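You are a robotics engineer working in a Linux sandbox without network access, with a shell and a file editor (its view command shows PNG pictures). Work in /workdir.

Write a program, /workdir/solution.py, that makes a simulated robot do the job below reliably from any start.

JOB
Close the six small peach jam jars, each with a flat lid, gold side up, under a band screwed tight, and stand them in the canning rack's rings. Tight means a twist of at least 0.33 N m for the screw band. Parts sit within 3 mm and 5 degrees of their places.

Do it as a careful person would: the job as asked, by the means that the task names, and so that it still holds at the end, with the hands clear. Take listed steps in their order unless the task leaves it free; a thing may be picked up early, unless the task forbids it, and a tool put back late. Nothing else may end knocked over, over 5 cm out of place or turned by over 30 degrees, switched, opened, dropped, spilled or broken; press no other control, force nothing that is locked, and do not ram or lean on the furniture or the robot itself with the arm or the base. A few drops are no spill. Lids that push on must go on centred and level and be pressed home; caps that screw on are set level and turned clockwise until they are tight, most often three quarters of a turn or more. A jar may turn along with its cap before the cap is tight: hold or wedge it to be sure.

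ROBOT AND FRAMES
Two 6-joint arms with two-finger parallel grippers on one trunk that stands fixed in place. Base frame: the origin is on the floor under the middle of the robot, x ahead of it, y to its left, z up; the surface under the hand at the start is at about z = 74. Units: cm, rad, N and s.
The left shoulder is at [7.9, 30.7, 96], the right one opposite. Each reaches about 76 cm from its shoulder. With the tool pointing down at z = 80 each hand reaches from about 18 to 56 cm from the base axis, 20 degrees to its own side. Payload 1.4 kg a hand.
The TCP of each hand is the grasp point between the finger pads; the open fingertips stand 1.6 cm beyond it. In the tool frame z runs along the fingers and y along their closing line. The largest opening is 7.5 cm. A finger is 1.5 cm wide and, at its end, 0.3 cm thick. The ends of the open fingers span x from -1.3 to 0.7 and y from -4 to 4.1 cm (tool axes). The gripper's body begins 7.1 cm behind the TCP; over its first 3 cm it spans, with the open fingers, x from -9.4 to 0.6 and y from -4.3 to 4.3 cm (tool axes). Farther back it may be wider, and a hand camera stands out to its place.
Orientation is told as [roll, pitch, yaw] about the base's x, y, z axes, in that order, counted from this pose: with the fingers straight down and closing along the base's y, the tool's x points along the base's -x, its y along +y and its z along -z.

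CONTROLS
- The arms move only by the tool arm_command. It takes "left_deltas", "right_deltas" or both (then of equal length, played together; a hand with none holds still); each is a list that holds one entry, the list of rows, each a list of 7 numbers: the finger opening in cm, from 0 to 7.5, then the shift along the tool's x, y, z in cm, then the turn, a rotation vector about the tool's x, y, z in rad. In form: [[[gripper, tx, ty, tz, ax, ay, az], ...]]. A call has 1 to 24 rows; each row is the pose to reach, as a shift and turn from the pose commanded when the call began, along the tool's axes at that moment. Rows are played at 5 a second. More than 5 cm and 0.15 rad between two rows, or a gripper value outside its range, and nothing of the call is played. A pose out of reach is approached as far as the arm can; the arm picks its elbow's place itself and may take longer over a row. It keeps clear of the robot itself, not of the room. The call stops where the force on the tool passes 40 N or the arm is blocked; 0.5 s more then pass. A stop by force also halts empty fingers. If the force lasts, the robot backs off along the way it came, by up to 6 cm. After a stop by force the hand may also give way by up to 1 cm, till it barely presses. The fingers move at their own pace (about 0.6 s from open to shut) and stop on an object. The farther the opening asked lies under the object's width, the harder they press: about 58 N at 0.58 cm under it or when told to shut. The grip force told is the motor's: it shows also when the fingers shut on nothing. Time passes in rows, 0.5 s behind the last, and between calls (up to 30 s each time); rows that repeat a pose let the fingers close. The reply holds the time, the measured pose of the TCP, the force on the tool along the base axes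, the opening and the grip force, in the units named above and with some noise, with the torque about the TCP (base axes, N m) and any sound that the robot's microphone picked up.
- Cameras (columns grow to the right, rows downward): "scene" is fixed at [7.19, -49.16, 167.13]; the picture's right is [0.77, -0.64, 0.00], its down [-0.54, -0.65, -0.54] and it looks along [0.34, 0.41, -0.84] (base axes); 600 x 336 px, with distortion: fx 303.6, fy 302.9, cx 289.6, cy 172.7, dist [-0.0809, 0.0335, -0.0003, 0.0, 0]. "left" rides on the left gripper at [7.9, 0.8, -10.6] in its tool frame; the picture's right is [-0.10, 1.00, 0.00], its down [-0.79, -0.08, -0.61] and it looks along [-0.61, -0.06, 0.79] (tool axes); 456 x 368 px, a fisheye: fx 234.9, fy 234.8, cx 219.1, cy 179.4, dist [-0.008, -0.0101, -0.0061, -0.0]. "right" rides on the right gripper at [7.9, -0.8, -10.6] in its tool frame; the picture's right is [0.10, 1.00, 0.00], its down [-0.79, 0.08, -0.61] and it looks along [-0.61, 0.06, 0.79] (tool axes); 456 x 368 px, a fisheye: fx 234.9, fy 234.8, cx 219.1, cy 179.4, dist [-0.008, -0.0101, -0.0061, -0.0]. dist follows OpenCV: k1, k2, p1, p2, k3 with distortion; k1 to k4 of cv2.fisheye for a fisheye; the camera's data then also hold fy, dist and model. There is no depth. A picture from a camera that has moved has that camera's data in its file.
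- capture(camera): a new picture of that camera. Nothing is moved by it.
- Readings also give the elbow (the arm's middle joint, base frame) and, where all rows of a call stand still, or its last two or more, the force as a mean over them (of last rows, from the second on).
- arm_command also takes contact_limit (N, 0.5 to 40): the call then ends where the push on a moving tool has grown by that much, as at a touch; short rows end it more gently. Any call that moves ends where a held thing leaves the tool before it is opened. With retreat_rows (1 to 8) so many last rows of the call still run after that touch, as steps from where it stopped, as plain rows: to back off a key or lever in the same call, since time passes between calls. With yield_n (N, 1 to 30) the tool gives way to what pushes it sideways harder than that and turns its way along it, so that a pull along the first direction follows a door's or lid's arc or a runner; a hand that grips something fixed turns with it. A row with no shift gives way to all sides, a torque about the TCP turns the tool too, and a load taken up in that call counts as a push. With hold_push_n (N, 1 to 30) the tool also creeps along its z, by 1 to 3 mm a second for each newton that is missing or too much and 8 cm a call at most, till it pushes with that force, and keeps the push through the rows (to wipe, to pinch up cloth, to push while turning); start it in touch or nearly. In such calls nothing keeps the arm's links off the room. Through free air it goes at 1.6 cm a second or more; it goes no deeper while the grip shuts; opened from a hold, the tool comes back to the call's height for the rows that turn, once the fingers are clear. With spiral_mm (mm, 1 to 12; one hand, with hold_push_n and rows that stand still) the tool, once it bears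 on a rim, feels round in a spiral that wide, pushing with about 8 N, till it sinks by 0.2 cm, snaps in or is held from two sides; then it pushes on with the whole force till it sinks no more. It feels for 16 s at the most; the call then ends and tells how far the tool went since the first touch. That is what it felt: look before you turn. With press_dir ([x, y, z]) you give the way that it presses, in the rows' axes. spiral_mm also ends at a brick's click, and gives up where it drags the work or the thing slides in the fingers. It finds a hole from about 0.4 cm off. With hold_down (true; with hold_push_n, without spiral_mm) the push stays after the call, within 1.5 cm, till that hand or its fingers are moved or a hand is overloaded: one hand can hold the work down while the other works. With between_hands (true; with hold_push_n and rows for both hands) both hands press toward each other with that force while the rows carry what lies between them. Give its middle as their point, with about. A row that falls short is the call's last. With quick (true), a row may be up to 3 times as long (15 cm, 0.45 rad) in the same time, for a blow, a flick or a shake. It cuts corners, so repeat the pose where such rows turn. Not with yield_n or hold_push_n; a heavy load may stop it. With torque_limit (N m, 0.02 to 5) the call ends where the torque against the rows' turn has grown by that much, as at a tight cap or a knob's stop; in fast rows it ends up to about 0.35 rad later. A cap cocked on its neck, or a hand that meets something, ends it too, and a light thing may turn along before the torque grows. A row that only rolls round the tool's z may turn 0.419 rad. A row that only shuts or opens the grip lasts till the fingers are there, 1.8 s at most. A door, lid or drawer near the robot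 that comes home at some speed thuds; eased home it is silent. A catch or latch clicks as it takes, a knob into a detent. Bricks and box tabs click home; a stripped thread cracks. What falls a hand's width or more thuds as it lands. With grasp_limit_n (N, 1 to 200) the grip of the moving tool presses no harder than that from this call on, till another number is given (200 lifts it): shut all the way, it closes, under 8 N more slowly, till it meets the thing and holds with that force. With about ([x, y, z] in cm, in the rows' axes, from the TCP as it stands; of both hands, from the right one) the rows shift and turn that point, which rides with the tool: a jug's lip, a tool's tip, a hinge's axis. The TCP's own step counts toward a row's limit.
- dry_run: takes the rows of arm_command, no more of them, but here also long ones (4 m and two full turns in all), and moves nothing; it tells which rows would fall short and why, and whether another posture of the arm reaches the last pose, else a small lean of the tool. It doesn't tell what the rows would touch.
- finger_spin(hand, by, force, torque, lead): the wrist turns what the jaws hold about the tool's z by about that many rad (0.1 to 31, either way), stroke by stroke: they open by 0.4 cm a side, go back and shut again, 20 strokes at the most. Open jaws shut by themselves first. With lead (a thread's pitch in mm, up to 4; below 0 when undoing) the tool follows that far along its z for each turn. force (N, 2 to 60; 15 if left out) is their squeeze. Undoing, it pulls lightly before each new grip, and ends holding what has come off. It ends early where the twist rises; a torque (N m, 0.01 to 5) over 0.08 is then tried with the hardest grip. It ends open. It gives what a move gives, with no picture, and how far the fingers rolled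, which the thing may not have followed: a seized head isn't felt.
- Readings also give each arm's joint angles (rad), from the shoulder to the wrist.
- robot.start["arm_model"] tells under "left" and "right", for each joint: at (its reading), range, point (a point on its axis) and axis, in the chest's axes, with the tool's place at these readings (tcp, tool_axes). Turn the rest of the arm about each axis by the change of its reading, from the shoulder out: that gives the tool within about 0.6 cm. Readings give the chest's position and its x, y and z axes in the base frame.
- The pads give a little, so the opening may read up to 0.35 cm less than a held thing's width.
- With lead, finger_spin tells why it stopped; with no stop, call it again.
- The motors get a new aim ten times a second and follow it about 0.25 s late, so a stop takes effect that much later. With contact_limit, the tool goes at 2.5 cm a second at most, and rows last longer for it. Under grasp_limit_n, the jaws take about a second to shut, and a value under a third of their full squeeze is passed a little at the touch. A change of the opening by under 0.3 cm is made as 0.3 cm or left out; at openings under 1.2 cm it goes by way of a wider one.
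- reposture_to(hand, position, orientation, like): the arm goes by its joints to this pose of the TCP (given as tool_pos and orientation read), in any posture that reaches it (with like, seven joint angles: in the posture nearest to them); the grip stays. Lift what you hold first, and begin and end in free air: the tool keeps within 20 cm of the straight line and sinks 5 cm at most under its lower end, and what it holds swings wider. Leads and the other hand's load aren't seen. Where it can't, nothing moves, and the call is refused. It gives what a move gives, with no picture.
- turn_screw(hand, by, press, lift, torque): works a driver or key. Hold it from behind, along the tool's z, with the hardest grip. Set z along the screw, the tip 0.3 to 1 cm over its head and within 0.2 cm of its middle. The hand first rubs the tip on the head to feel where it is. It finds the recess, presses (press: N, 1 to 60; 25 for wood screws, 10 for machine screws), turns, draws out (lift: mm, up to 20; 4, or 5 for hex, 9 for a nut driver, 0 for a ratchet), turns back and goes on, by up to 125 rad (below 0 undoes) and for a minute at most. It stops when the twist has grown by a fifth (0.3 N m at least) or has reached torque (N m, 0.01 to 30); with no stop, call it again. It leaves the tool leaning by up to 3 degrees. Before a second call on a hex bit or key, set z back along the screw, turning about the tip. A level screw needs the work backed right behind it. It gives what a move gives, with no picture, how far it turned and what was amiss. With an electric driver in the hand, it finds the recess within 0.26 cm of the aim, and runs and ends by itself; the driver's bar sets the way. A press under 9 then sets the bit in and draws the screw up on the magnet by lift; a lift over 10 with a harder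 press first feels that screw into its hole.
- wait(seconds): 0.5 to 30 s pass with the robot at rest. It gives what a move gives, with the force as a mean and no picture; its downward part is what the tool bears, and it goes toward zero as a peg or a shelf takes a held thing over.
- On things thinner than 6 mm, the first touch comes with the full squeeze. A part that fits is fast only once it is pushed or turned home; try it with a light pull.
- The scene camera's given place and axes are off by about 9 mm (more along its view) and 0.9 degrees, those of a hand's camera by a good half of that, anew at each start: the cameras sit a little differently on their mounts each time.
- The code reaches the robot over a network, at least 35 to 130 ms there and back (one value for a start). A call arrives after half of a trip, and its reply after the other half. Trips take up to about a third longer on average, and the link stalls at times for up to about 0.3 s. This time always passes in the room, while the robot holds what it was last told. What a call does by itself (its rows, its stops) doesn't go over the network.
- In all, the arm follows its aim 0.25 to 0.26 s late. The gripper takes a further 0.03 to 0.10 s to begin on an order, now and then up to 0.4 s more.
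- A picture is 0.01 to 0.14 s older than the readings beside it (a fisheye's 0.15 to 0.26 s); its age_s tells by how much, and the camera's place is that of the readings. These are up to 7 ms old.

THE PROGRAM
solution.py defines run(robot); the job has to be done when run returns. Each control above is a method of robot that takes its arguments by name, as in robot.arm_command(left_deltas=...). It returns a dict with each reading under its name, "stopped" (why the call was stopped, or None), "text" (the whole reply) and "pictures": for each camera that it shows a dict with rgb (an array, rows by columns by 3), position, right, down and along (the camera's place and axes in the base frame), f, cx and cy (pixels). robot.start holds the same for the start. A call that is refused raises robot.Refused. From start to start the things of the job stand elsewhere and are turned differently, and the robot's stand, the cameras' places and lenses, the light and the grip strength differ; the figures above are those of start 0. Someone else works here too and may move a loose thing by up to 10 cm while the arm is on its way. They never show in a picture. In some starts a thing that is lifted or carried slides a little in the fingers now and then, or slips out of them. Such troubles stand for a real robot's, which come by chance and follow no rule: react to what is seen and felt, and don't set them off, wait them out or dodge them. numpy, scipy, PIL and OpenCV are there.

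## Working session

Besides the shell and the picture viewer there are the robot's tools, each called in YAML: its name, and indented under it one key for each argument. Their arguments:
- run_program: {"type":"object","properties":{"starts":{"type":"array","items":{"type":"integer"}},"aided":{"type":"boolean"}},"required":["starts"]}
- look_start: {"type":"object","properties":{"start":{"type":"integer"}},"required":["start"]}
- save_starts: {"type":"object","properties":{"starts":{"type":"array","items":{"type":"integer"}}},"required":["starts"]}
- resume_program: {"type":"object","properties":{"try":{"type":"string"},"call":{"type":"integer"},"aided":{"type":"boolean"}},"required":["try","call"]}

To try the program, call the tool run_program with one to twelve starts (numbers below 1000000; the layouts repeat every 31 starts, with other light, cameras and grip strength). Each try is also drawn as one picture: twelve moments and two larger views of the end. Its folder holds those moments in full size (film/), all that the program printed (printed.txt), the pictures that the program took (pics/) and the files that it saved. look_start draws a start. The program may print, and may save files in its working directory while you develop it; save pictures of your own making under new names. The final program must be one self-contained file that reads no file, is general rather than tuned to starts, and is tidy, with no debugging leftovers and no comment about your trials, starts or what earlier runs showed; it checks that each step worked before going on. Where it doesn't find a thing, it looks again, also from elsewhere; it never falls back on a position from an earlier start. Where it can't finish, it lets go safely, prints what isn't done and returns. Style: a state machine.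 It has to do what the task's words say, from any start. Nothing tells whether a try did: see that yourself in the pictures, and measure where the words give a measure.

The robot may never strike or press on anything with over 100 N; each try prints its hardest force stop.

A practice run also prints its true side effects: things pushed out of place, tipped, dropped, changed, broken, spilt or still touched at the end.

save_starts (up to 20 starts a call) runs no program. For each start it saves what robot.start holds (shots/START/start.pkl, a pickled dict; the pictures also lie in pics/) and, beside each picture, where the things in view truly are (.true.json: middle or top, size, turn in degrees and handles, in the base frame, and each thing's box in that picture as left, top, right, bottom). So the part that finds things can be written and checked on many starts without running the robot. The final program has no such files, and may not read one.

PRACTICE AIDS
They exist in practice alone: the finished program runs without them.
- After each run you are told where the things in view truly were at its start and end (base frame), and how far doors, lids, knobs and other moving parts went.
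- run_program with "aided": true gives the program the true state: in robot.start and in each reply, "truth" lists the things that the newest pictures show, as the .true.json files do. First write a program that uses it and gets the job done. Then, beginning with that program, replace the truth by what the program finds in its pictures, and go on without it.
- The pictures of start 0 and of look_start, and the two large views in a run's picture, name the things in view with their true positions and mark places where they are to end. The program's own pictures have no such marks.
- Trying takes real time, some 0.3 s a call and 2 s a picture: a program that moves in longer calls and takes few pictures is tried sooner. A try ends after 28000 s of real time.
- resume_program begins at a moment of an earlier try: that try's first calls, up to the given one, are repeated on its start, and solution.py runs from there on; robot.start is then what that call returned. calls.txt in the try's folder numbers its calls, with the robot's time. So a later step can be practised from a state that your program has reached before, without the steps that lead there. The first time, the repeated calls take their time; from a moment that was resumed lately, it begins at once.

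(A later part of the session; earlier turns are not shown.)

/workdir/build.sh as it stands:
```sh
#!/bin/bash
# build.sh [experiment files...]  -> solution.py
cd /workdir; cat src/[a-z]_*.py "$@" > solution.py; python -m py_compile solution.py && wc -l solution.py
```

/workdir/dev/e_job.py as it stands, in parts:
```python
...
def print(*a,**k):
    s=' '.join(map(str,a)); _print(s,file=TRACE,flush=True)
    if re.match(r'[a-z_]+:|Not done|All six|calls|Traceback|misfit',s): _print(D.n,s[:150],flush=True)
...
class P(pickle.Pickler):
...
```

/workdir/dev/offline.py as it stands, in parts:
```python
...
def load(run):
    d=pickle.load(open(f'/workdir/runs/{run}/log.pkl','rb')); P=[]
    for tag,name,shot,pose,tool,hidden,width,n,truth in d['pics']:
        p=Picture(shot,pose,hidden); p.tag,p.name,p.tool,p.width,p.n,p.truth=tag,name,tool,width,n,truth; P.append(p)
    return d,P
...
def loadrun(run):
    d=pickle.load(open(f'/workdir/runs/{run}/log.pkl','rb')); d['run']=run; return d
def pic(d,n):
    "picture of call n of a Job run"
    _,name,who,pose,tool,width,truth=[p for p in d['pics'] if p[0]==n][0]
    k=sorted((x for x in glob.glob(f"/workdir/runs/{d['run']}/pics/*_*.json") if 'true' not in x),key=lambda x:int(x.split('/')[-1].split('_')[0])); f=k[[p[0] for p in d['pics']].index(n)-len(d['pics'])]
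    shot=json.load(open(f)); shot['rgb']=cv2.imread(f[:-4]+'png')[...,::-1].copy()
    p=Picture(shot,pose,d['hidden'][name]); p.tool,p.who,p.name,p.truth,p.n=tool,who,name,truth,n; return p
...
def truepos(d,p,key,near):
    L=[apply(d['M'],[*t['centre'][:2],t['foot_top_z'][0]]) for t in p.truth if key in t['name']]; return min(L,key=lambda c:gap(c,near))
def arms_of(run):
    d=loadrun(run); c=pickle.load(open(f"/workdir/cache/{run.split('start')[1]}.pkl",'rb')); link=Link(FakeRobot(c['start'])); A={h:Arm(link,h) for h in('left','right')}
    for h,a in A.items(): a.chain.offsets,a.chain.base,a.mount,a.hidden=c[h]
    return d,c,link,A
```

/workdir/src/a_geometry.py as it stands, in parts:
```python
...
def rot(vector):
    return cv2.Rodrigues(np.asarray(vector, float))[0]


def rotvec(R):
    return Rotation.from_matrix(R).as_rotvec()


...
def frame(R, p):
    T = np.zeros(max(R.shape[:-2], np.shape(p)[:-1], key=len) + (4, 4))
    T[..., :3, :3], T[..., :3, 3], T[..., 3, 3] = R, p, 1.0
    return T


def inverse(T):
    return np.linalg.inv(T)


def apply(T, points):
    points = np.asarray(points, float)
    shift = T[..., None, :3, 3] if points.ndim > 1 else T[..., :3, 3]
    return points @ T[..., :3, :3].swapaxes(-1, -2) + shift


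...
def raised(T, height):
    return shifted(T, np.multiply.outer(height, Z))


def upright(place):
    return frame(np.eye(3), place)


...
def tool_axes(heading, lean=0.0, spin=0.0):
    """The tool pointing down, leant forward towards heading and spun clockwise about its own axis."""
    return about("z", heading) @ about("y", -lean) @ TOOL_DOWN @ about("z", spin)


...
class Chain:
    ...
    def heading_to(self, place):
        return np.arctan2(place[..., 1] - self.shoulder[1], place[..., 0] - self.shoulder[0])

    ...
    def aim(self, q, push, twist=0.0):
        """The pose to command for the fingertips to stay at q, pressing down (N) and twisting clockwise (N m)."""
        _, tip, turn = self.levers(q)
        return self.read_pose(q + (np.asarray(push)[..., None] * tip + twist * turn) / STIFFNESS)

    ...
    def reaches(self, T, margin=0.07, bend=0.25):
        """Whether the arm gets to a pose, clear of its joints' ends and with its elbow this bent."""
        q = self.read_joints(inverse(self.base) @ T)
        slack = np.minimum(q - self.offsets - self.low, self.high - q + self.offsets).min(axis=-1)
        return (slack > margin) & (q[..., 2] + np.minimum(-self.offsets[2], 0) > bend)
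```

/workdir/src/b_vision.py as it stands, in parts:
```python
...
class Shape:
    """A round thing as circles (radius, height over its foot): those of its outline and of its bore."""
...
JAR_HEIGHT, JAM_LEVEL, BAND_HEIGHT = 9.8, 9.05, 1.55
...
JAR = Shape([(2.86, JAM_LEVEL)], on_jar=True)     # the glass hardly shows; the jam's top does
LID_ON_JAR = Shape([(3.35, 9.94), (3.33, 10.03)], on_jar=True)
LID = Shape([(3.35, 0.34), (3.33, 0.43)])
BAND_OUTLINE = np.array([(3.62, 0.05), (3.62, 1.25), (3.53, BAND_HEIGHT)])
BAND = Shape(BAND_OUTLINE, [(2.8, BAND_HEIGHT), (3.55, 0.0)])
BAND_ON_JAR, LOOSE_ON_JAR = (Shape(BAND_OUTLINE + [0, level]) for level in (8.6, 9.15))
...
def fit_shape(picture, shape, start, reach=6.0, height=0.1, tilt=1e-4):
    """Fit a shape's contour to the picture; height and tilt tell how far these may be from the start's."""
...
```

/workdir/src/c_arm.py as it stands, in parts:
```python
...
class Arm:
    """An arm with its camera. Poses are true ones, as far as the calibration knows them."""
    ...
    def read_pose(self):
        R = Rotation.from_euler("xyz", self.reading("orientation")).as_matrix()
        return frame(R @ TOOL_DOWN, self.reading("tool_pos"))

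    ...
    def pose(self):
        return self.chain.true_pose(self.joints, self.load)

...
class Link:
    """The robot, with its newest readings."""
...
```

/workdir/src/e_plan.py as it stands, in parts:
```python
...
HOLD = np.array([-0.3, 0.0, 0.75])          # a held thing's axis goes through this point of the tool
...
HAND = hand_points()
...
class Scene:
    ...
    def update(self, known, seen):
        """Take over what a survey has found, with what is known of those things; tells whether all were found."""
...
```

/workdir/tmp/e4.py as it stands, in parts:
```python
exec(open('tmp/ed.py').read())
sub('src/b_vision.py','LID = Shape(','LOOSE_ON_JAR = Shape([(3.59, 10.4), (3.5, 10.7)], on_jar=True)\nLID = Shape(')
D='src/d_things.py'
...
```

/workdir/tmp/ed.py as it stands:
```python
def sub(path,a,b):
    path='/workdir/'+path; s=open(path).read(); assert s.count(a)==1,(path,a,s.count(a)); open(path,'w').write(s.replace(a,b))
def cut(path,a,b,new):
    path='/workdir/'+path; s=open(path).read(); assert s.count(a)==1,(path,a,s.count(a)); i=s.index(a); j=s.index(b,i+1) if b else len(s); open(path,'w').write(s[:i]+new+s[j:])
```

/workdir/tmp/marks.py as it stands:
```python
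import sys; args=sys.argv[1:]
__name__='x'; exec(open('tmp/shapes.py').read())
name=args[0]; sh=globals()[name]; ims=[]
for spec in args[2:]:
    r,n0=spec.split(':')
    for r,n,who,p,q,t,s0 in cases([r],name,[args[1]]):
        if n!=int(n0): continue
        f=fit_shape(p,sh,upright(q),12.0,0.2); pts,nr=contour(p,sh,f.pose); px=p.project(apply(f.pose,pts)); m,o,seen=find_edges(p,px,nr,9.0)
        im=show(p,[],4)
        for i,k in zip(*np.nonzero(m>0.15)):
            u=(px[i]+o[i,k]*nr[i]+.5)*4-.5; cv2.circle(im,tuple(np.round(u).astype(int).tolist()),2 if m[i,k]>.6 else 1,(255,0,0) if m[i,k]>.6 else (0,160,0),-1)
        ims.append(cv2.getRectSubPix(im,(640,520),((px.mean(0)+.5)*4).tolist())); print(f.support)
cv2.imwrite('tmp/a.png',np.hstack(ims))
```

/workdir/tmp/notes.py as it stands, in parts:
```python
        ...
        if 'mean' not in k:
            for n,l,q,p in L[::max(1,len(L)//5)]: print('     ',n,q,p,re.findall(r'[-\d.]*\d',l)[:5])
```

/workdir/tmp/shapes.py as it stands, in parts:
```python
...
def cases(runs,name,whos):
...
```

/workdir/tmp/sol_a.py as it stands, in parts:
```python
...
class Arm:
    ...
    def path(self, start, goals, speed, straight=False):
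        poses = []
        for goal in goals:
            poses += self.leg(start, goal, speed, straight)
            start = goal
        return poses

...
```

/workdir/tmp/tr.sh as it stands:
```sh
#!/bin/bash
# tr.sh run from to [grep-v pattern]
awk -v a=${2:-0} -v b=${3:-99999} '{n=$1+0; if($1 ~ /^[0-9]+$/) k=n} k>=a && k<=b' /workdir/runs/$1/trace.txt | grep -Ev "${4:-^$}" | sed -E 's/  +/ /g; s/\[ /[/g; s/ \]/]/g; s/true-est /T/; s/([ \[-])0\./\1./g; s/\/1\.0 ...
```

```bash
cd /workdir && cat > tmp/shapes4.py <<'E'
import sys; args=sys.argv[1:]
__name__='x'; exec(open('tmp/shapes.py').read())
runs='025_start2 025_start3 025_start7 025_start14 024_start0'.split()
def data(name,whos):
    return {w:[(p,q) for r,n,_,p,q,t,s0 in cases(runs,name,[w]) if s0>0.5 and not(p.name=='left' and p.tool[1,3]<0)][::2 if name=='LID' else 1][:18] for w in whos}
def ev(D,sh):
    o=''
    for w,L in D.items():
        F=[(fit_shape(p,sh,upright(q),9.0,0.25),q) for p,q in L]
        o+=' %s s%.3f dz%+.2f'%(w[:4],np.mean([f.support for f,q in F]),np.median([f.place[2]-q[2] for f,q in F]))
    return o
if args[0]=='LID':
    D=data('LID',['locate','last_loo','check_ho'])
    for o in ([(3.35,.34),(3.33,.43)],[(3.38,.34),(3.36,.43)],[(3.35,.2),(3.33,.43)],[(3.37,.25),(3.35,.43)],[(3.37,.35),(3.35,.5)],[(3.35,.4),(3.33,.55)],[(3.35,.3),(3.35,.55)]): print(o,ev(D,Shape(o)),flush=True)
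if args[0]=='BAND':
    D=data('BAND',['locate','last_loo','check_ho'])
    B=[(2.8,1.55),(3.55,0)]
    for o,b in (([(3.62,.05),(3.62,1.25),(3.53,1.55)],B),([(3.59,.1),(3.59,1.25),(3.5,1.55)],B),([(3.62,.1),(3.62,1.25),(3.53,1.55)],[(2.85,1.55),(3.55,0)]),([(3.62,.1),(3.62,1.25),(3.53,1.55)],[(2.9,1.55),(3.55,0)]),([(3.62,.1),(3.62,1.25),(3.53,1.55)],[(2.75,1.55),(3.55,0)]),([(3.62,.1),(3.62,1.25),(3.53,1.55)],[(2.85,1.45),(3.5,0)]),([(3.62,.1),(3.62,1.35),(3.45,1.55)],[(2.85,1.55),(3.55,0)]),([(3.57,.1),(3.64,1.25),(3.53,1.55)],[(2.85,1.55),(3.55,0)])): print(o,b,ev(D,Shape(o,b)),flush=True)
E
python3 tmp/shapes4.py LID & python3 tmp/shapes4.py BAND > tmp/o.txt; wait; cat tmp/o.txt
```

```text
[(3.35, 0.34), (3.33, 0.43)]  loca s0.903 dz+0.08 last s0.820 dz+0.20 chec s0.724 dz+0.19
[(3.38, 0.34), (3.36, 0.43)]  loca s0.881 dz-0.06 last s0.817 dz+0.11 chec s0.720 dz+0.11
[(3.35, 0.2), (3.33, 0.43)]  loca s0.902 dz+0.04 last s0.813 dz+0.16 chec s0.717 dz+0.15
[(3.37, 0.25), (3.35, 0.43)]  loca s0.906 dz-0.04 last s0.825 dz+0.12 chec s0.719 dz+0.14
[(3.37, 0.35), (3.35, 0.5)]  loca s0.904 dz-0.09 last s0.810 dz+0.06 chec s0.717 dz+0.06
[(3.35, 0.4), (3.33, 0.55)]  loca s0.914 dz-0.04 last s0.818 dz+0.09 chec s0.717 dz+0.07
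[(3.35, 0.3), (3.35, 0.55)]  loca s0.889 dz-0.11 last s0.823 dz-0.00 chec s0.711 dz+0.02
[(3.62, 0.05), (3.62, 1.25), (3.53, 1.55)] [(2.8, 1.55), (3.55, 0)]  loca s0.745 dz-0.06 last s0.839 dz-0.06 chec s0.760 dz+0.08
[(3.59, 0.1), (3.59, 1.25), (3.5, 1.55)] [(2.8, 1.55), (3.55, 0)]  loca s0.815 dz+0.09 last s0.872 dz+0.07 chec s0.828 dz+0.17
[(3.62, 0.1), (3.62, 1.25), (3.53, 1.55)] [(2.85, 1.55), (3.55, 0)]  loca s0.872 dz-0.07 last s0.880 dz-0.04 chec s0.836 dz+0.10
[(3.62, 0.1), (3.62, 1.25), (3.53, 1.55)] [(2.9, 1.55), (3.55, 0)]  loca s0.871 dz-0.16 last s0.848 dz-0.10 chec s0.805 dz+0.05
[(3.62, 0.1), (3.62, 1.25), (3.53, 1.55)] [(2.75, 1.55), (3.55, 0)]  loca s0.613 dz-0.09 last s0.744 dz-0.04 chec s0.668 dz+0.08
[(3.62, 0.1), (3.62, 1.25), (3.53, 1.55)] [(2.85, 1.45), (3.5, 0)]  loca s0.830 dz-0.06 last s0.777 dz-0.06 chec s0.729 dz+0.10
[(3.62, 0.1), (3.62, 1.35), (3.45, 1.55)] [(2.85, 1.55), (3.55, 0)]  loca s0.862 dz-0.09 last s0.867 dz+0.03 chec s0.853 dz+0.14
[(3.57, 0.1), (3.64, 1.25), (3.53, 1.55)] [(2.85, 1.55), (3.55, 0)]  loca s0.835 dz-0.04 last s0.846 dz-0.01 chec s0.825 dz+0.15
```

```bash
cd /workdir && python3 - <<'E'
import sys; sys.path.insert(0,'tmp')
from ed import *
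f='src/b_vision.py'
sub(f,"[(3.62, 0.05), (3.62, 1.25), (3.53, BAND_HEIGHT)]","[(3.62, 0.1), (3.62, 1.3), (3.48, BAND_HEIGHT)]")
sub(f,"(2.8, BAND_HEIGHT)","(2.85, BAND_HEIGHT)")
sub(f,"LID = Shape([(3.35, 0.34), (3.33, 0.43)])","LID = Shape([(3.35, 0.35), (3.34, 0.52)])")
sub(f,"[(3.35, 9.94), (3.33, 10.03)]","[(3.35, 9.97), (3.34, 10.14)]")
E
sed -i 's/ims.append(cv2.getRectSubPix(im,(640,520),((px.mean(0)+.5)\*4).tolist())); print(f.support)/[cv2.circle(im,tuple(np.round((u+.5)*4-.5).astype(int).tolist()),1,(0,0,255),-1) for u in px]; ims.append(cv2.getRectSubPix(im,(560,460),((px.mean(0)+.5)*4).tolist())); print(f.support,f.place-q)/; s/cv2.imwrite(.tmp.a.png.,np.hstack(ims))/cv2.imwrite("tmp\/a.png",np.vstack([np.hstack(ims[i:i+2]) for i in range(0,len(ims),2)]))/' tmp/marks.py; rm -f tmp/a.png; python3 tmp/marks.py LID check_ho 025_start3:761 025_start3:763 025_start7:734 025_start7:736
```

```text
0.6714285714285714 [ 0.71 -0.11  0.07]
0.6323529411764706 [-0.01  0.08  0.15]
0.6986301369863014 [0.29 0.   0.1 ]
0.625 [0.1  0.18 0.13]
```

View /workdir/tmp/a.png

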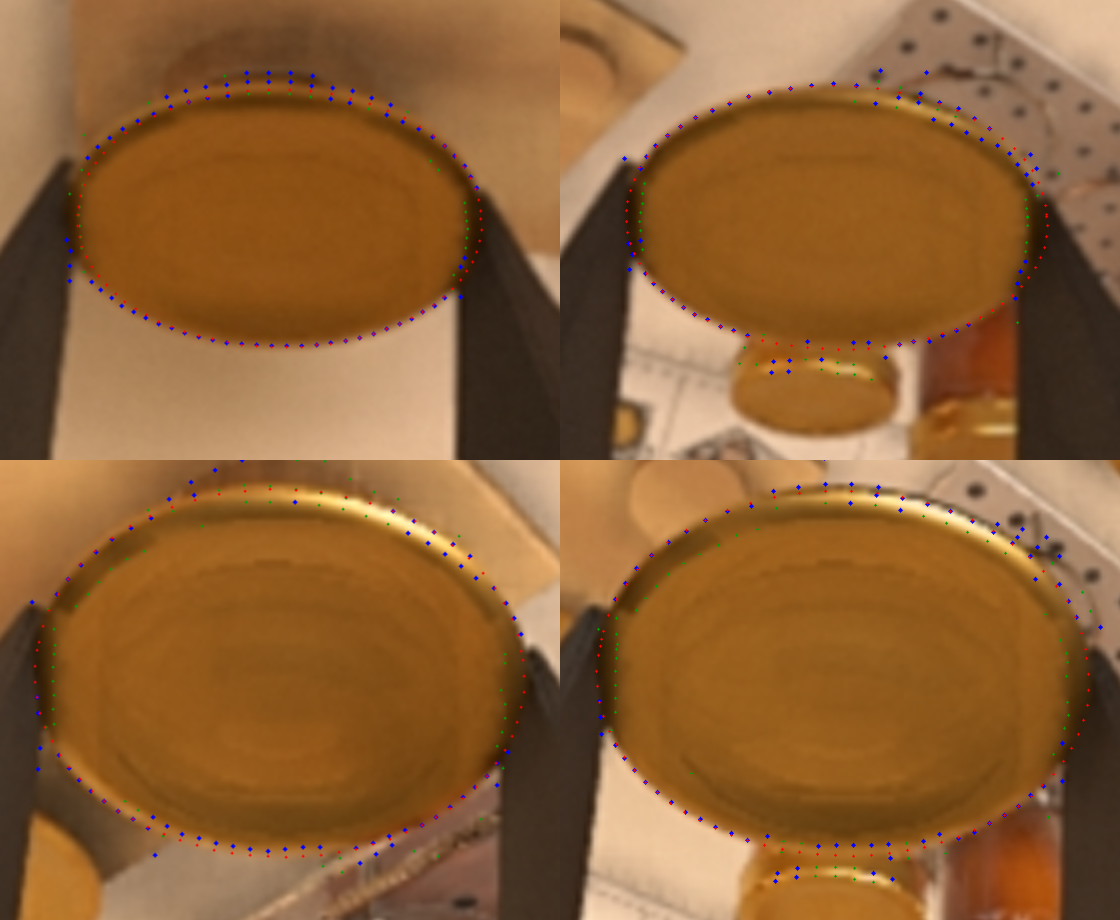

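```bash
cd /workdir && for r in 024_start0 024_start2 024_start3 025_start2 025_start3 025_start7; do echo -n "$r: "; awk '/^[0-9]+ [A-Z_]+/{st=substr($2,1,5) substr($3,1,1) substr($4,1,1)} / release /{s=$0; sub(/.*release \[ */,"",s); sub(/\].*/,"",s); n=split(s,a," +"); if(st ~ /SHIFT.o|STAND|SCREW/) printf "%s:%.1f ", st, a[3]-74}' runs/$r/trace.txt | sed 's/SHIFT/o/g; s/STAND/c/g; s/SCREW/s/g; s/lo:/l:/g; s/ro:/r:/g; s/lc:/l:/g; s/rc:/r:/g'; echo; done; grep -h check_ho runs/02[45]*/trace.txt | grep tilt | cut -c1-110 | head; python3 - <<'E'
import sys; sys.argv=['x']
exec(open('dev/offline.py').read())
for r in ('025_start2','025_start3','025_start7'):
    d=loadrun(r); P=d['pics']; o=[]
    for i,p in enumerate(P):
        if p[2]=='lift':
            q=next((x for x in P[i+1:] if x[2]=='let_go' and x[1]==p[1]),None)
            if q is None: continue
            v=[]
            for x in (p,q):
                J=[t for t in x[6] if 'jam jar' in t['name']]; c=[apply(inverse(x[4]),apply(d['M'],t['centre'])) for t in J]
                k=int(np.argmin(np.linalg.norm(np.array(c)-[0,0,3],axis=1))) if c else None
                v.append((c[k],J[k]['tilt']) if c else (np.zeros(3),0))
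            o.append('%d%s:%+.1f/t%d,%d'%(p[0],p[1][0],v[1][0][2]-v[0][0][2],v[0][1],v[1][1]))
    print(r,' '.join(o))
E
```

```text
024_start0: ol:0.1 s:-0.0 cr:0.7 ol:0.1 s:-0.1 cl:0.6 
024_start2: ol:0.3 s:-0.1 cl:0.4 ol:0.3 
024_start3: ol:0.2 s:-0.3 cr:0.6 ol:0.3 
025_start2: ol:0.3 s:-0.2 cl:0.2 ol:0.4 s:-0.1 cl:0.2 ol:0.4 s:-0.1 cl:0.4 ol:0.3 s:-0.1 cl:0.4 ol:0.2 s:-0.1 cl:0.3 ol:0.3 
025_start3: ol:0.2 s:-0.2 cr:0.7 ol:0.3 s:-0.2 cl:0.4 ol:0.7 s:-0.2 ol:0.3 s:-0.2 cl:0.5 ol:0.3 s:-0.1 cr:0.6 ol:0.3 
025_start7: or:0.1 s:-0.2 cr:0.6 ol:0.2 s:-0.2 cl:0.4 ol:0.3 
025_start2 53l:+0.3/t0,0 117r:-0.2/t1,1 172l:-0.3/t1,0 273l:+0.3/t0,0 386r:-0.4/t0,2 437l:-0.4/t1,2 519l:+0.3/t0,0 611r:-0.4/t1,0 658l:-0.3/t1,0 717l:+0.3/t0,1 809r:-0.4/t0,0 857l:-0.4/t0,1 931l:+0.3/t0,1 1022r:-0.3/t1,3 1173l:+6.8/t0,0 1254l:-0.3/t1,0 1303l:+0.2/t0,0
025_start3 52l:-0.1/t1,0 122r:-0.3/t0,1 171r:+0.0/t0,0 285l:+0.1/t0,0 358r:-0.2/t0,1 405l:-0.2/t0,1 500l:+0.4/t1,1 569r:-0.3/t0,1 620l:+10.3/t0,0 738l:+0.2/t0,0 992r:-0.4/t2,1 1042l:-0.3/t1,1 1078l:-0.1/t1,0 1178r:-0.2/t1,1 1225r:-0.1/t1,0 1382l:-0.4/t2,0
025_start7 59r:-0.0/t1,0 159r:-0.3/t1,1 205r:+0.0/t1,1 258l:+0.1/t1,0 612r:-0.4/t1,1 660l:-0.3/t1,0 707l:+0.1/t1,1
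```

```bash
cd /workdir && python3 - <<'E'
import sys; sys.argv=['x']
exec(open('dev/offline.py').read())
for r,ns in (('025_start2',(172,437,658,857,1173,1254)),('025_start3',(171,405,620,1042,1225)),('025_start7',(205,660))):
    d=loadrun(r)
    for n in ns:
        p=pic(d,n); q=truepos(d,p,'jam jar',apply(p.tool,HOLD)); q[:2]=apply(p.tool,HOLD)[:2]
        f=fit_shape(p,BAND_ON_JAR,upright(q),12,0.3)
        L=[x for k,c,kw,x in d['log'] if k==n-1][0]
        print(r,n,p.name,'s%.2f'%f.support,'band middle in tool',apply(inverse(p.tool),f.place+9.4*Z),'w',L[p.name+'_finger_gap'],L[p.name+'_gripper_force'])
E
```

```text
025_start2 172 left s0.78 band middle in tool [-0.47 -0.11 -0.62] w 7.18 56.2
025_start2 437 left s0.62 band middle in tool [-0.94  0.32 -0.22] w 7.17 56.2
025_start2 658 left s0.80 band middle in tool [-0.4  -0.04 -0.59] w 7.18 56.0
025_start2 857 left s0.94 band middle in tool [-0.42 -0.01 -0.47] w 7.14 55.9
025_start2 1173 left s0.76 band middle in tool [-0.86 -0.05 -0.64] w 7.12 56.2
025_start2 1254 left s0.94 band middle in tool [-0.32 -0.04 -0.54] w 7.15 55.5
025_start3 171 right s0.70 band middle in tool [-0.99 -0.08  0.21] w 7.22 50.0
025_start3 405 left s0.85 band middle in tool [-0.63  0.01 -0.43] w 7.13 49.6
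025_start3 620 left s0.91 band middle in tool [-0.57 -0.02 -0.48] w 7.22 49.5
025_start3 1042 left s0.91 band middle in tool [-0.68 -0.02 -0.26] w 7.19 50.6
025_start3 1225 right s0.63 band middle in tool [-0.75  0.02  0.19] w 7.07 50.1
025_start7 205 right s0.78 band middle in tool [-0.55  0.01 -0.28] w 7.14 58.8
025_start7 660 left s0.88 band middle in tool [-0.49 -0.06 -0.37] w 7.11 58.1
```

```bash
cd /workdir && cat > dev/e_body.py <<'E'
import pickle
def run(robot):
    link=Link(robot); rng=np.random.default_rng(1); out=[]
    for name in ('right','left'):
        arm=Arm(link,name); origin=arm.read_pose; s=-1 if name=='right' else 1; n=0
        while n<(150 if name=='right' else 60):
            p=np.array([rng.uniform(15,30),s*rng.uniform(-20,58),100.]); h=arm.chain.heading_to(p)
            lean=rng.choice([0,0,0.3,0.6,-0.3,-0.5]); sw=rng.uniform(-1.95,1.95)
            T=frame(tool_axes(h+sw,lean),p); poses=raised(T,-np.arange(24.)*1.05)
            ok=arm.chain.reaches(poses,margin=0.03,bend=0.15)
            if not ok[6:].all(): continue
            poses=poses[np.argmax(ok):]; n+=1
            st=inverse(origin)@poses; rows=[[7.5,*map(float,r)] for r in np.c_[st[:,:3,3],rotvec(st[:,:3,:3])]]
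            try: t=robot.dry_run(**{name+'_deltas':[rows]})['text']
            except robot.Refused as e: t='REFUSED '+str(e)
            out.append((name,lean,sw,poses,t))
    pickle.dump(out,open('body.pkl','wb'))
E
./build.sh dev/e_body.py
```

```text
1952 solution.py
```

run_program:
  starts: [14]
  aided: true

```text
start 14: the program ran to its end; ended at 18 s after 210 calls; force stops 0; side effects: none; picture: runs/026_start14/film.png
truly, at the start (base frame, cm): canning rack middle [40.6, 19.8, 75.6], turned -89.0 degrees; small peach jam jar middle [33.9, 70.8, 78.9], turned 120.0 degrees; flat jam lid middle [32.8, -3.2, 76.0], turned 175.0 degrees; small peach jam jar middle [39.4, 58.9, 78.9], turned 133.0 degrees; flat jam lid middle [31.9, -13.2, 76.0], turned 175.0 degrees; small peach jam jar middle [33.2, 47.1, 78.9], turned -179.0 degrees; flat jam lid middle [31.1, -23.2, 76.0], turned 175.0 degrees; small peach jam jar middle [49.6, 65.7, 78.9], turned 10.0 degrees; flat jam lid middle [42.8, -4.1, 76.0], turned 175.0 degrees; small peach jam jar middle [63.0, 49.8, 78.9], turned -132.0 degrees; flat jam lid middle [41.9, -14.1, 76.0], turned 175.0 degrees; small peach jam jar middle [49.3, 43.7, 78.9], turned -177.0 degrees; flat jam lid middle [41.0, -24.0, 76.0], turned 175.0 degrees; screw band middle [19.5, -22.1, 74.8], turned -7.0 degrees; screw band middle [23.2, 47.6, 74.8], turned 98.0 degrees; screw band middle [59.2, -8.5, 74.8], turned -36.0 degrees
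truly, at the end (base frame, cm): canning rack middle [40.6, 19.8, 75.6], turned -89.0 degrees; small peach jam jar middle [33.9, 70.8, 78.9], turned 120.0 degrees; flat jam lid middle [32.8, -3.2, 76.0], turned 175.0 degrees; small peach jam jar middle [39.4, 58.9, 78.9], turned 133.0 degrees; flat jam lid middle [31.9, -13.2, 76.0], turned 175.0 degrees; small peach jam jar middle [33.2, 47.1, 78.9], turned -179.0 degrees; flat jam lid middle [31.1, -23.2, 76.0], turned 175.0 degrees; small peach jam jar middle [49.6, 65.7, 78.9], turned 10.0 degrees; flat jam lid middle [42.8, -4.1, 76.0], turned 175.0 degrees; small peach jam jar middle [63.0, 49.8, 78.9], turned -132.0 degrees; flat jam lid middle [41.9, -14.1, 76.0], turned 175.0 degrees; small peach jam jar middle [49.3, 43.7, 78.9], turned -177.0 degrees; flat jam lid middle [41.0, -24.0, 76.0], turned 175.0 degrees; screw band middle [19.5, -22.1, 74.8], turned -7.0 degrees; screw band middle [23.2, 47.6, 74.8], turned 98.0 degrees; screw band middle [59.2, -8.5, 74.8], turned -36.0 degrees
```

```bash
cd /workdir && cat > tmp/body.py <<'E'
exec(open('dev/offline.py').read())
import re
out=pickle.load(open('runs/026_start14/body.pkl','rb'))
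kinds={}
for o in out: kinds.setdefault(re.sub(r'[-\d.]*\d','#',o[4])[:150],[]).append(o[4])
for k,v in sorted(kinds.items(),key=lambda kv:-len(kv[1]))[:5]: print(len(v),v[0][:420])
E
python3 tmp/body.py
```

```text
90 every row is in reach
26 right hand would fall short: row 14, 15, 16, 17, 18, 19, 20, 21, 22, 23, 24 (row 14: the arm would meet the robot's body; short by 1.3 cm and 0.0 rad; no clear posture reaches the last pose from here)
12 right hand would fall short: row 10, 11, 12, 13, 14, 15, 16, 17, 18, 19, 20, 21 (row 10: the arm would meet the robot's body; short by 0.4 cm and 0.0 rad; no clear posture reaches the last pose from here)
8 left hand would fall short: row 1, 2, 3, 4, 5, 6, 7, 8, 9, 10, 11, 12, 13, 14, 15, 16, 17, 18, 19, 20, 21, 22, 23, 24 (row 1: the arm would meet the other arm; short by 11.5 cm and 0.279 rad; no clear posture reaches the last pose from here)
7 left hand would fall short: row 11, 12, 13, 14, 15, 16, 17, 18, 19, 20, 21 (row 11: the arm would meet the robot's body; short by 1.3 cm and 0.0 rad; no clear posture reaches the last pose from here)
```

```bash
cd /workdir && cat > tmp/body.py <<'E'
exec(open('dev/offline.py').read())
import re
out=pickle.load(open('runs/026_start14/body.pkl','rb'))
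def dist(P):
    return np.hypot(np.maximum(P[...,0]-16.5,0),np.maximum(P[...,2]-86.5,0)+np.maximum(80-P[...,2],0))+np.minimum(np.maximum(P[...,0]-16.5,np.abs(P[...,2]-83.25)-3.25),0)
part=np.where(HAND[:,0]>1.9,'cam',np.where(HAND[:,2]>-4,'tip',np.where(HAND[:,2]>-10,'body','wrist')))
B=[];F=[];other={}
for name,lean,sw,poses,t in out:
    m=re.search(r'\(row (\d+): ([^;]*); short by ([\d.]+) cm',t)
    if m is None: F.append((name,poses)); continue
    k=int(m[1])-1
    if "robot's body" not in m[2] or k==0: other[m[2]]=other.get(m[2],0)+1; continue
    B.append((name,lean,sw,poses[k-1],poses[k])); F.append((name,poses[:k]))
print(other,len(B))
R={}
for name,lean,sw,ok,bad in B:
    d=dist(apply(bad,HAND)); i=np.argmin(d); R.setdefault(part[i],[]).append((round(d[i],1),round(bad[1,3])))
for k,v in R.items(): print(k,' '.join(f'{a}@{b}' for a,b in sorted(v)))
for k in ('cam','tip','body'):
    v=sorted((round(dist(apply(P,HAND[part==k])).min(),1),round(P[0,1,3])) for name,P in F if abs(P[0,1,3])<42); print('free',k,' '.join(f'{a}@{b}' for a,b in v[:14]))
E
python3 tmp/body.py
```

```text
{'joint 6 at its end (1 is at the shoulder)': 2, 'joint 4 at its end (1 is at the shoulder)': 1, 'the arm would meet the other arm': 20} 97
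tip -2.0@-42 -2.0@-37 -2.0@-29 -2.0@-1 -2.0@40 -2.0@45 -1.9@4 -1.9@6 -1.9@7 -1.8@-45 -1.8@-39 -1.8@-18 -1.8@0 -1.8@6 -1.8@14 -1.7@-40 -1.7@18 -1.7@34 -1.4@-49 -1.4@-43 -1.4@-28 -1.3@-2 -1.2@-11 -1.2@38 -1.0@-44 -1.0@-40 -1.0@-39 -1.0@-36 -1.0@-36 -1.0@-35 -1.0@-4 -1.0@6 -0.9@-41 -0.9@-11 -0.9@-4 -0.9@-2 -0.9@4 -0.8@-13 -0.8@-13 -0.8@-13 -0.8@-11 -0.8@-10 -0.8@-6 -0.7@-25 -0.7@47 -0.6@-5 -0.5@6 -0.5@7 -0.5@10 -0.4@-34 -0.4@-24 -0.4@-18 -0.4@0 -0.3@-26 -0.3@-23 -0.3@-13 -0.3@37 -0.2@-22 -0.2@-18 -0.2@-17 -0.2@-3 -0.1@-23 1.3@15 2.3@-29 3.4@-18 3.6@-27 4.4@-19 4.6@-27 5.5@-38 5.5@-33
cam -1.1@-43 -1.1@-16 -1.1@0 -1.1@24 -1.1@30 -1.1@39 -0.9@-41 -0.7@-13 -0.6@-17 -0.5@45 -0.2@-32
body -2.4@-39 -1.5@-19 -1.5@25 -1.5@40 -1.5@50 -1.3@-21 -1.3@-15 -1.3@-5 -1.2@3 -1.1@-41 -1.1@-25 -0.8@-36 -0.8@-20 -0.5@10 -0.4@-10 0.7@-33
free cam -0.9@-25 -0.9@18 -0.7@-13 -0.7@36 -0.6@-17 -0.6@0 -0.4@-1 -0.2@-32 -0.0@-16 -0.0@0 -0.0@24 -0.0@30 -0.0@39 0.1@-41
free tip -1.0@-42 -1.0@-11 -0.9@-37 -0.9@-29 -0.9@-1 -0.9@18 -0.9@34 -0.9@40 -0.8@-18 -0.8@-11 -0.8@-2 -0.8@4 -0.8@4 -0.8@6
free body -1.3@-39 -1.1@-41 -0.8@2 -0.6@-25 -0.4@-19 -0.4@3 -0.4@25 -0.4@40 -0.3@-21 -0.3@-15 -0.3@-5 -0.3@3 -0.2@0 -0.1@31
```

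```bash
cd /workdir && cat >> tmp/body.py <<'E'
print('---')
P=np.vstack([apply(p,HAND).reshape(-1,3) for name,p in F])
for y0,y1 in ((-50,-38),(-38,-22),(-22,-10),(-10,0),(0,10),(10,22),(22,38)):
    print((y0,y1),' '.join('%d:%.0f'%(z,P[(P[:,2]>=z)&(P[:,2]<z+2)&(P[:,1]>y0)&(P[:,1]<y1)][:,0].min(initial=99)) for z in range(84,112,2)))
for name,lean,sw,ok,bad in B:
    Q=apply(bad,HAND); d=dist(Q)
    if d.min()>0.5: i=np.argmin(Q[:,0]); print(name,lean,round(sw,2),bad[:3,3],'foremost',part[i],Q[i])
E
python3 tmp/body.py | sed -n '/---/,$p'; python3 - <<'E'
import sys; sys.argv=['x']
exec(open('dev/offline.py').read())
for r,n0 in (('025_start14',135),('025_start7',428)):
    d,c,link,A=arms_of(r); a=A['right']
    for n,cc,kw,x in d['log']:
        if n==n0:
            link.reply.update(x); T=a.chain.aim(a.joints,8.0); Q=apply(T,HAND); i=np.argsort(Q[:,0])[:3]; print(r,T[:3,3],Q[i].round(1).tolist(), a.pose[:3,3])
E
```

```text
---
(-50, -38) 84:8 86:7 88:3 90:1 92:-0 94:-0 96:-0 98:-0 100:-0 102:-0 104:-0 106:-3 108:-3 110:-3
(-38, -22) 84:14 86:10 88:9 90:9 92:9 94:9 96:9 98:9 100:5 102:5 104:5 106:5 108:5 110:5
(-22, -10) 84:14 86:8 88:3 90:2 92:2 94:2 96:2 98:2 100:2 102:2 104:2 106:3 108:1 110:1
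(-10, 0) 84:13 86:7 88:5 90:5 92:3 94:3 96:3 98:3 100:2 102:2 104:-1 106:-3 108:-3 110:-3
(0, 10) 84:14 86:7 88:4 90:2 92:-0 94:-0 96:-0 98:-0 100:-0 102:-0 104:-0 106:2 108:2 110:-1
(10, 22) 84:14 86:12 88:11 90:4 92:3 94:3 96:3 98:3 100:3 102:5 104:5 106:5 108:4 110:2
(22, 38) 84:15 86:10 88:10 90:10 92:10 94:4 96:3 98:3 100:3 102:3 104:3 106:3 108:3 110:3
right 0.3 -0.3 [ 17.26 -17.61  91.6 ] foremost cam [  4.66 -22.45 101.82]
right 0.3 -0.22 [ 19.28 -38.36  93.7 ] foremost cam [  8.31 -30.5  103.92]
right 0.3 -1.33 [ 17.8  -32.63  93.7 ] foremost body [ 10.55 -30.07 100.2 ]
right 0.0 -0.93 [ 16.4  -26.76  92.65] foremost cam [  7.29 -22.78 106.35]
right 0.0 -0.45 [ 21.44 -33.45  82.15] foremost cam [ 12.46 -29.18  95.85]
right 0.3 -0.08 [ 18.65 -18.53  92.65] foremost cam [  6.74 -24.88 102.87]
right 0.0 -0.46 [ 21.59 -29.32  83.2 ] foremost cam [ 11.84 -27.36  96.9 ]
right 0.0 -0.22 [ 18.28 -26.76  91.6 ] foremost cam [  8.5  -24.96 105.3 ]
left 0.3 0.17 [16.66 14.75 89.5 ] foremost cam [ 5.74 22.69 99.72]
025_start14 [22.49  7.57 83.34] [[11.0, 5.9, 88.8], [11.1, 5.9, 90.8], [12.4, 8.3, 92.7]] [23.42  7.74 85.01]
025_start7 [ 22.27 -18.58  83.89] [[10.9, -18.1, 89.9], [11.1, -18.1, 91.9], [12.4, -19.4, 89.7]] [ 24.3  -18.4   85.03]
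```

```bash
cd /workdir && python3 - <<'E'
import sys; sys.argv=['x']
exec(open('dev/offline.py').read())
def dist(P):
    return np.hypot(np.maximum(P[...,0]-16.5,0),np.maximum(P[...,2]-86.5,0)+np.maximum(80-P[...,2],0))+np.minimum(np.maximum(P[...,0]-16.5,np.abs(P[...,2]-83.25)-3.25),0)
for r,n0 in (('025_start14',135),('025_start7',428),('025_start7',511)):
    d,c,link,A=arms_of(r); a=A['right']; link.reply.update(c['start']); C=a.read_pose
    for n,cc,kw,x in d['log']:
        if 'right_deltas' in kw:
            rows=np.array(kw['right_deltas'][0]); P=[C@frame(rot(w[4:]),w[1:4]) for w in rows]
            if n==n0:
                link.reply.update(x); print(r,'measured',a.read_pose[:3,3],'true',a.pose[:3,3])
                for T in P[:6]: Q=apply(T,HAND); i=np.argmin(dist(Q)); print('  ',T[:3,3],'%.2f'%dist(Q)[i],HAND[i],Q[i])
                break
            C=P[-1]
            if x.get('stopped'): link.reply.update(x); C=a.read_pose
E
```

```text
025_start14 measured [23.42  8.65 85.63] true [23.42  7.74 85.01]
   [22.21  7.32 83.06] 0.45 [-5.4  5.4 -3.5] [15.85  3.44 86.95]
   [22.22  7.39 83.06] 0.42 [-5.4  5.4 -3.5] [15.44  4.29 86.92]
   [22.24  7.45 83.06] 0.21 [-3.9  4.7 -2. ] [16.71  5.09 85.33]
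   [22.26  7.51 83.05] -0.02 [-3.9  4.7 -2. ] [16.48  5.83 85.3 ]
   [22.28  7.57 83.05] -0.17 [-3.9  4.7 -2. ] [16.33  6.58 85.27]
   [22.3   7.63 83.04] -0.24 [-3.9  4.7 -2. ] [16.26  7.35 85.24]
025_start7 measured [ 23.37 -18.11  84.77] true [ 24.3  -18.4   85.03]
   [ 21.75 -18.47  82.93] -0.60 [-3.9  4.7 -2. ] [ 15.9  -19.08  85.51]
   [ 21.81 -18.42  82.93] -0.57 [-3.9  4.7 -2. ] [ 15.93 -18.31  85.53]
   [ 21.87 -18.37  82.94] -0.45 [-3.9  4.7 -2. ] [ 16.05 -17.54  85.53]
   [ 21.92 -18.32  82.94] -0.25 [-3.9  4.7 -2. ] [ 16.25 -16.79  85.54]
   [ 21.98 -18.27  82.95] 0.03 [-3.9  4.7 -2. ] [ 16.53 -16.07  85.53]
   [ 22.04 -18.23  82.95] 0.39 [-3.9  4.7 -2. ] [ 16.89 -15.38  85.52]
025_start7 measured [ 23.2  -18.03  84.17] true [ 24.14 -18.32  84.43]
   [ 23.   -17.87  83.68] 0.52 [-3.9  4.7 -2. ] [ 17.02 -18.67  85.89]
   [ 23.06 -17.81  83.69] 0.53 [-3.9  4.7 -2. ] [ 17.03 -17.9   85.91]
   [ 23.12 -17.76  83.7 ] 0.63 [-3.9  4.7 -2. ] [ 17.13 -17.13  85.94]
   [ 23.17 -17.71  83.7 ] 0.81 [-3.9  4.7 -2. ] [ 17.31 -16.37  85.96]
   [ 23.23 -17.66  83.71] 1.07 [-3.9  4.7 -2. ] [ 17.57 -15.64  85.98]
   [ 23.29 -17.62  83.72] 1.19 [-5.4  5.4 -3.5] [ 16.94 -13.72  87.6 ]
```

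```bash
cd /workdir && tmp/tr.sh 025_start7 269 340 'lift|grasp' | cut -c1-110; tmp/tr.sh 025_start3 878 936 'lift|grasp' | cut -c1-110
```

```text
269 PUT_LID right lid [36.69 -36.1 75.8] lean .00 .0 > [24.14 -18.75 83.65] .0
 273 locate LID d[-.06 -.06 .05] s0.90 T[-.1 .04 -.05]
 276 last_loo LID d[.07 -.23 -.] s0.75 T[-.16 .27 -.05]
 284 check_ho LID d[.1 .03 -.] s0.64/0.96 T[-.1 .14 -.16] t1
 286 locate JAR d[.13 .37 .02] s0.83 T[.12 -.09 -.02]
 286 check_ho LID d[.24 .02 -.] s0.59 T[-.26 -.26 .06] t1
 289 hover_over [24.22 -18.37 84.64] F[-.7 . -.2] M[-.02 .01 -.03] w6.53
 290 jam None
 292 TOUCH lay_lid [.01 .01 -.67] F[-.7 .2 10.6] M[-.26 -.21 .03] w6.53
 294 release [24.24 -18.37 84.34] F[-.3 .4 11.] M[-.26 -.16 -.02] w6.53
 298 locate LID d[-.52 .41 .02] s0.88 T[.03 -.2 -.19] t3
 300 locate LID d[-.08 -.05 .01] s0.77 T[.11 -.15 -.2] t3
 303 last_loo LID d[.18 -.09 .01] s0.83 T[-.06 -.06 -.21] t3
 314 release [24.3 -18.5 83.69] F[-.3 .9 2.8] M[-.03 . -.01] w6.53
 318 locate LID d[-.36 .03 -.] s0.96 T[.03 -.19 -.1] t2
 320 locate LID d[-.07 -.02 .02] s0.99 T[.1 -.17 -.12] t2
 323 last_loo LID d[.19 -.04 .01] s0.87 T[-.09 -.13 -.13] t2
 333 release [24.24 -18.46 83.67] F[-.9 .6 1.2] M[.04 .02 .02] w6.53
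 337 locate LID d[.03 .22 -.05] s0.94 T[. -.12 -.08]
337 SHIFT right band [20.75 -46.73 74.] lean .30 .5 > [28.16 -46.73 74.] .0
 339 locate BAND d[-.18 -.05 .14] s0.67 
880 PUT_LID right lid [58.92 -26.9 75.8] lean .30 .0 > [30.51 -15.53 83.65] .0
 882 locate LID d[.33 -.08 -.] s0.91 T[-.57 -.13 .]
 885 last_loo LID d[.12 -.12 .01] s0.64 T[-.69 -.01 -.01]
 892 check_ho LID d[.07 -.08 .01] s0.57 T[-.61 .21 -.04] t1
 894 locate JAR d[.14 -.14 .] s0.77 T[-.03 -.07 -.]
 894 check_ho LID d[-.15 -.18 -.] s0.57/0.99 T[-.31 -.03 -.26] t4
 899 hover_over [30.64 -15.69 84.61] F[-1. -.4 -.6] M[.01 -.03 .] w6.54
 900 jam [.08 -.13 .] T[-.11 .06 -.]
 902 TOUCH lay_lid [-.6 -.55 -.5] F[-1.5 -1.2 7.2] M[-.25 -.12 -.06] w6.54
 904 release [31.31 -15.89 84.34] F[-.7 .2 7.4] M[-.28 -.09 -.06] w6.54
 908 locate LID d[-.16 .54 .07] s0.85 T[.04 -.21 -.22] t3
 910 locate LID d[.01 .01 .04] s0.81 T[.02 -.21 -.26] t3
 913 last_loo LID d[.15 -.13 .01] s0.66 T[-.12 -.09 -.27] t3
 930 release [30.75 -15.82 84.06] F[-1.8 -.3 4.6] M[-.1 -.05 -.03] w6.51
 934 locate LID d[-.06 .29 .05] s0.75 T[-.06 -.12 -.41] t4
934 SHIFT left band [32.96 25.37 74.] lean .15 .0 > [30.13 -.07 74.] .0
```

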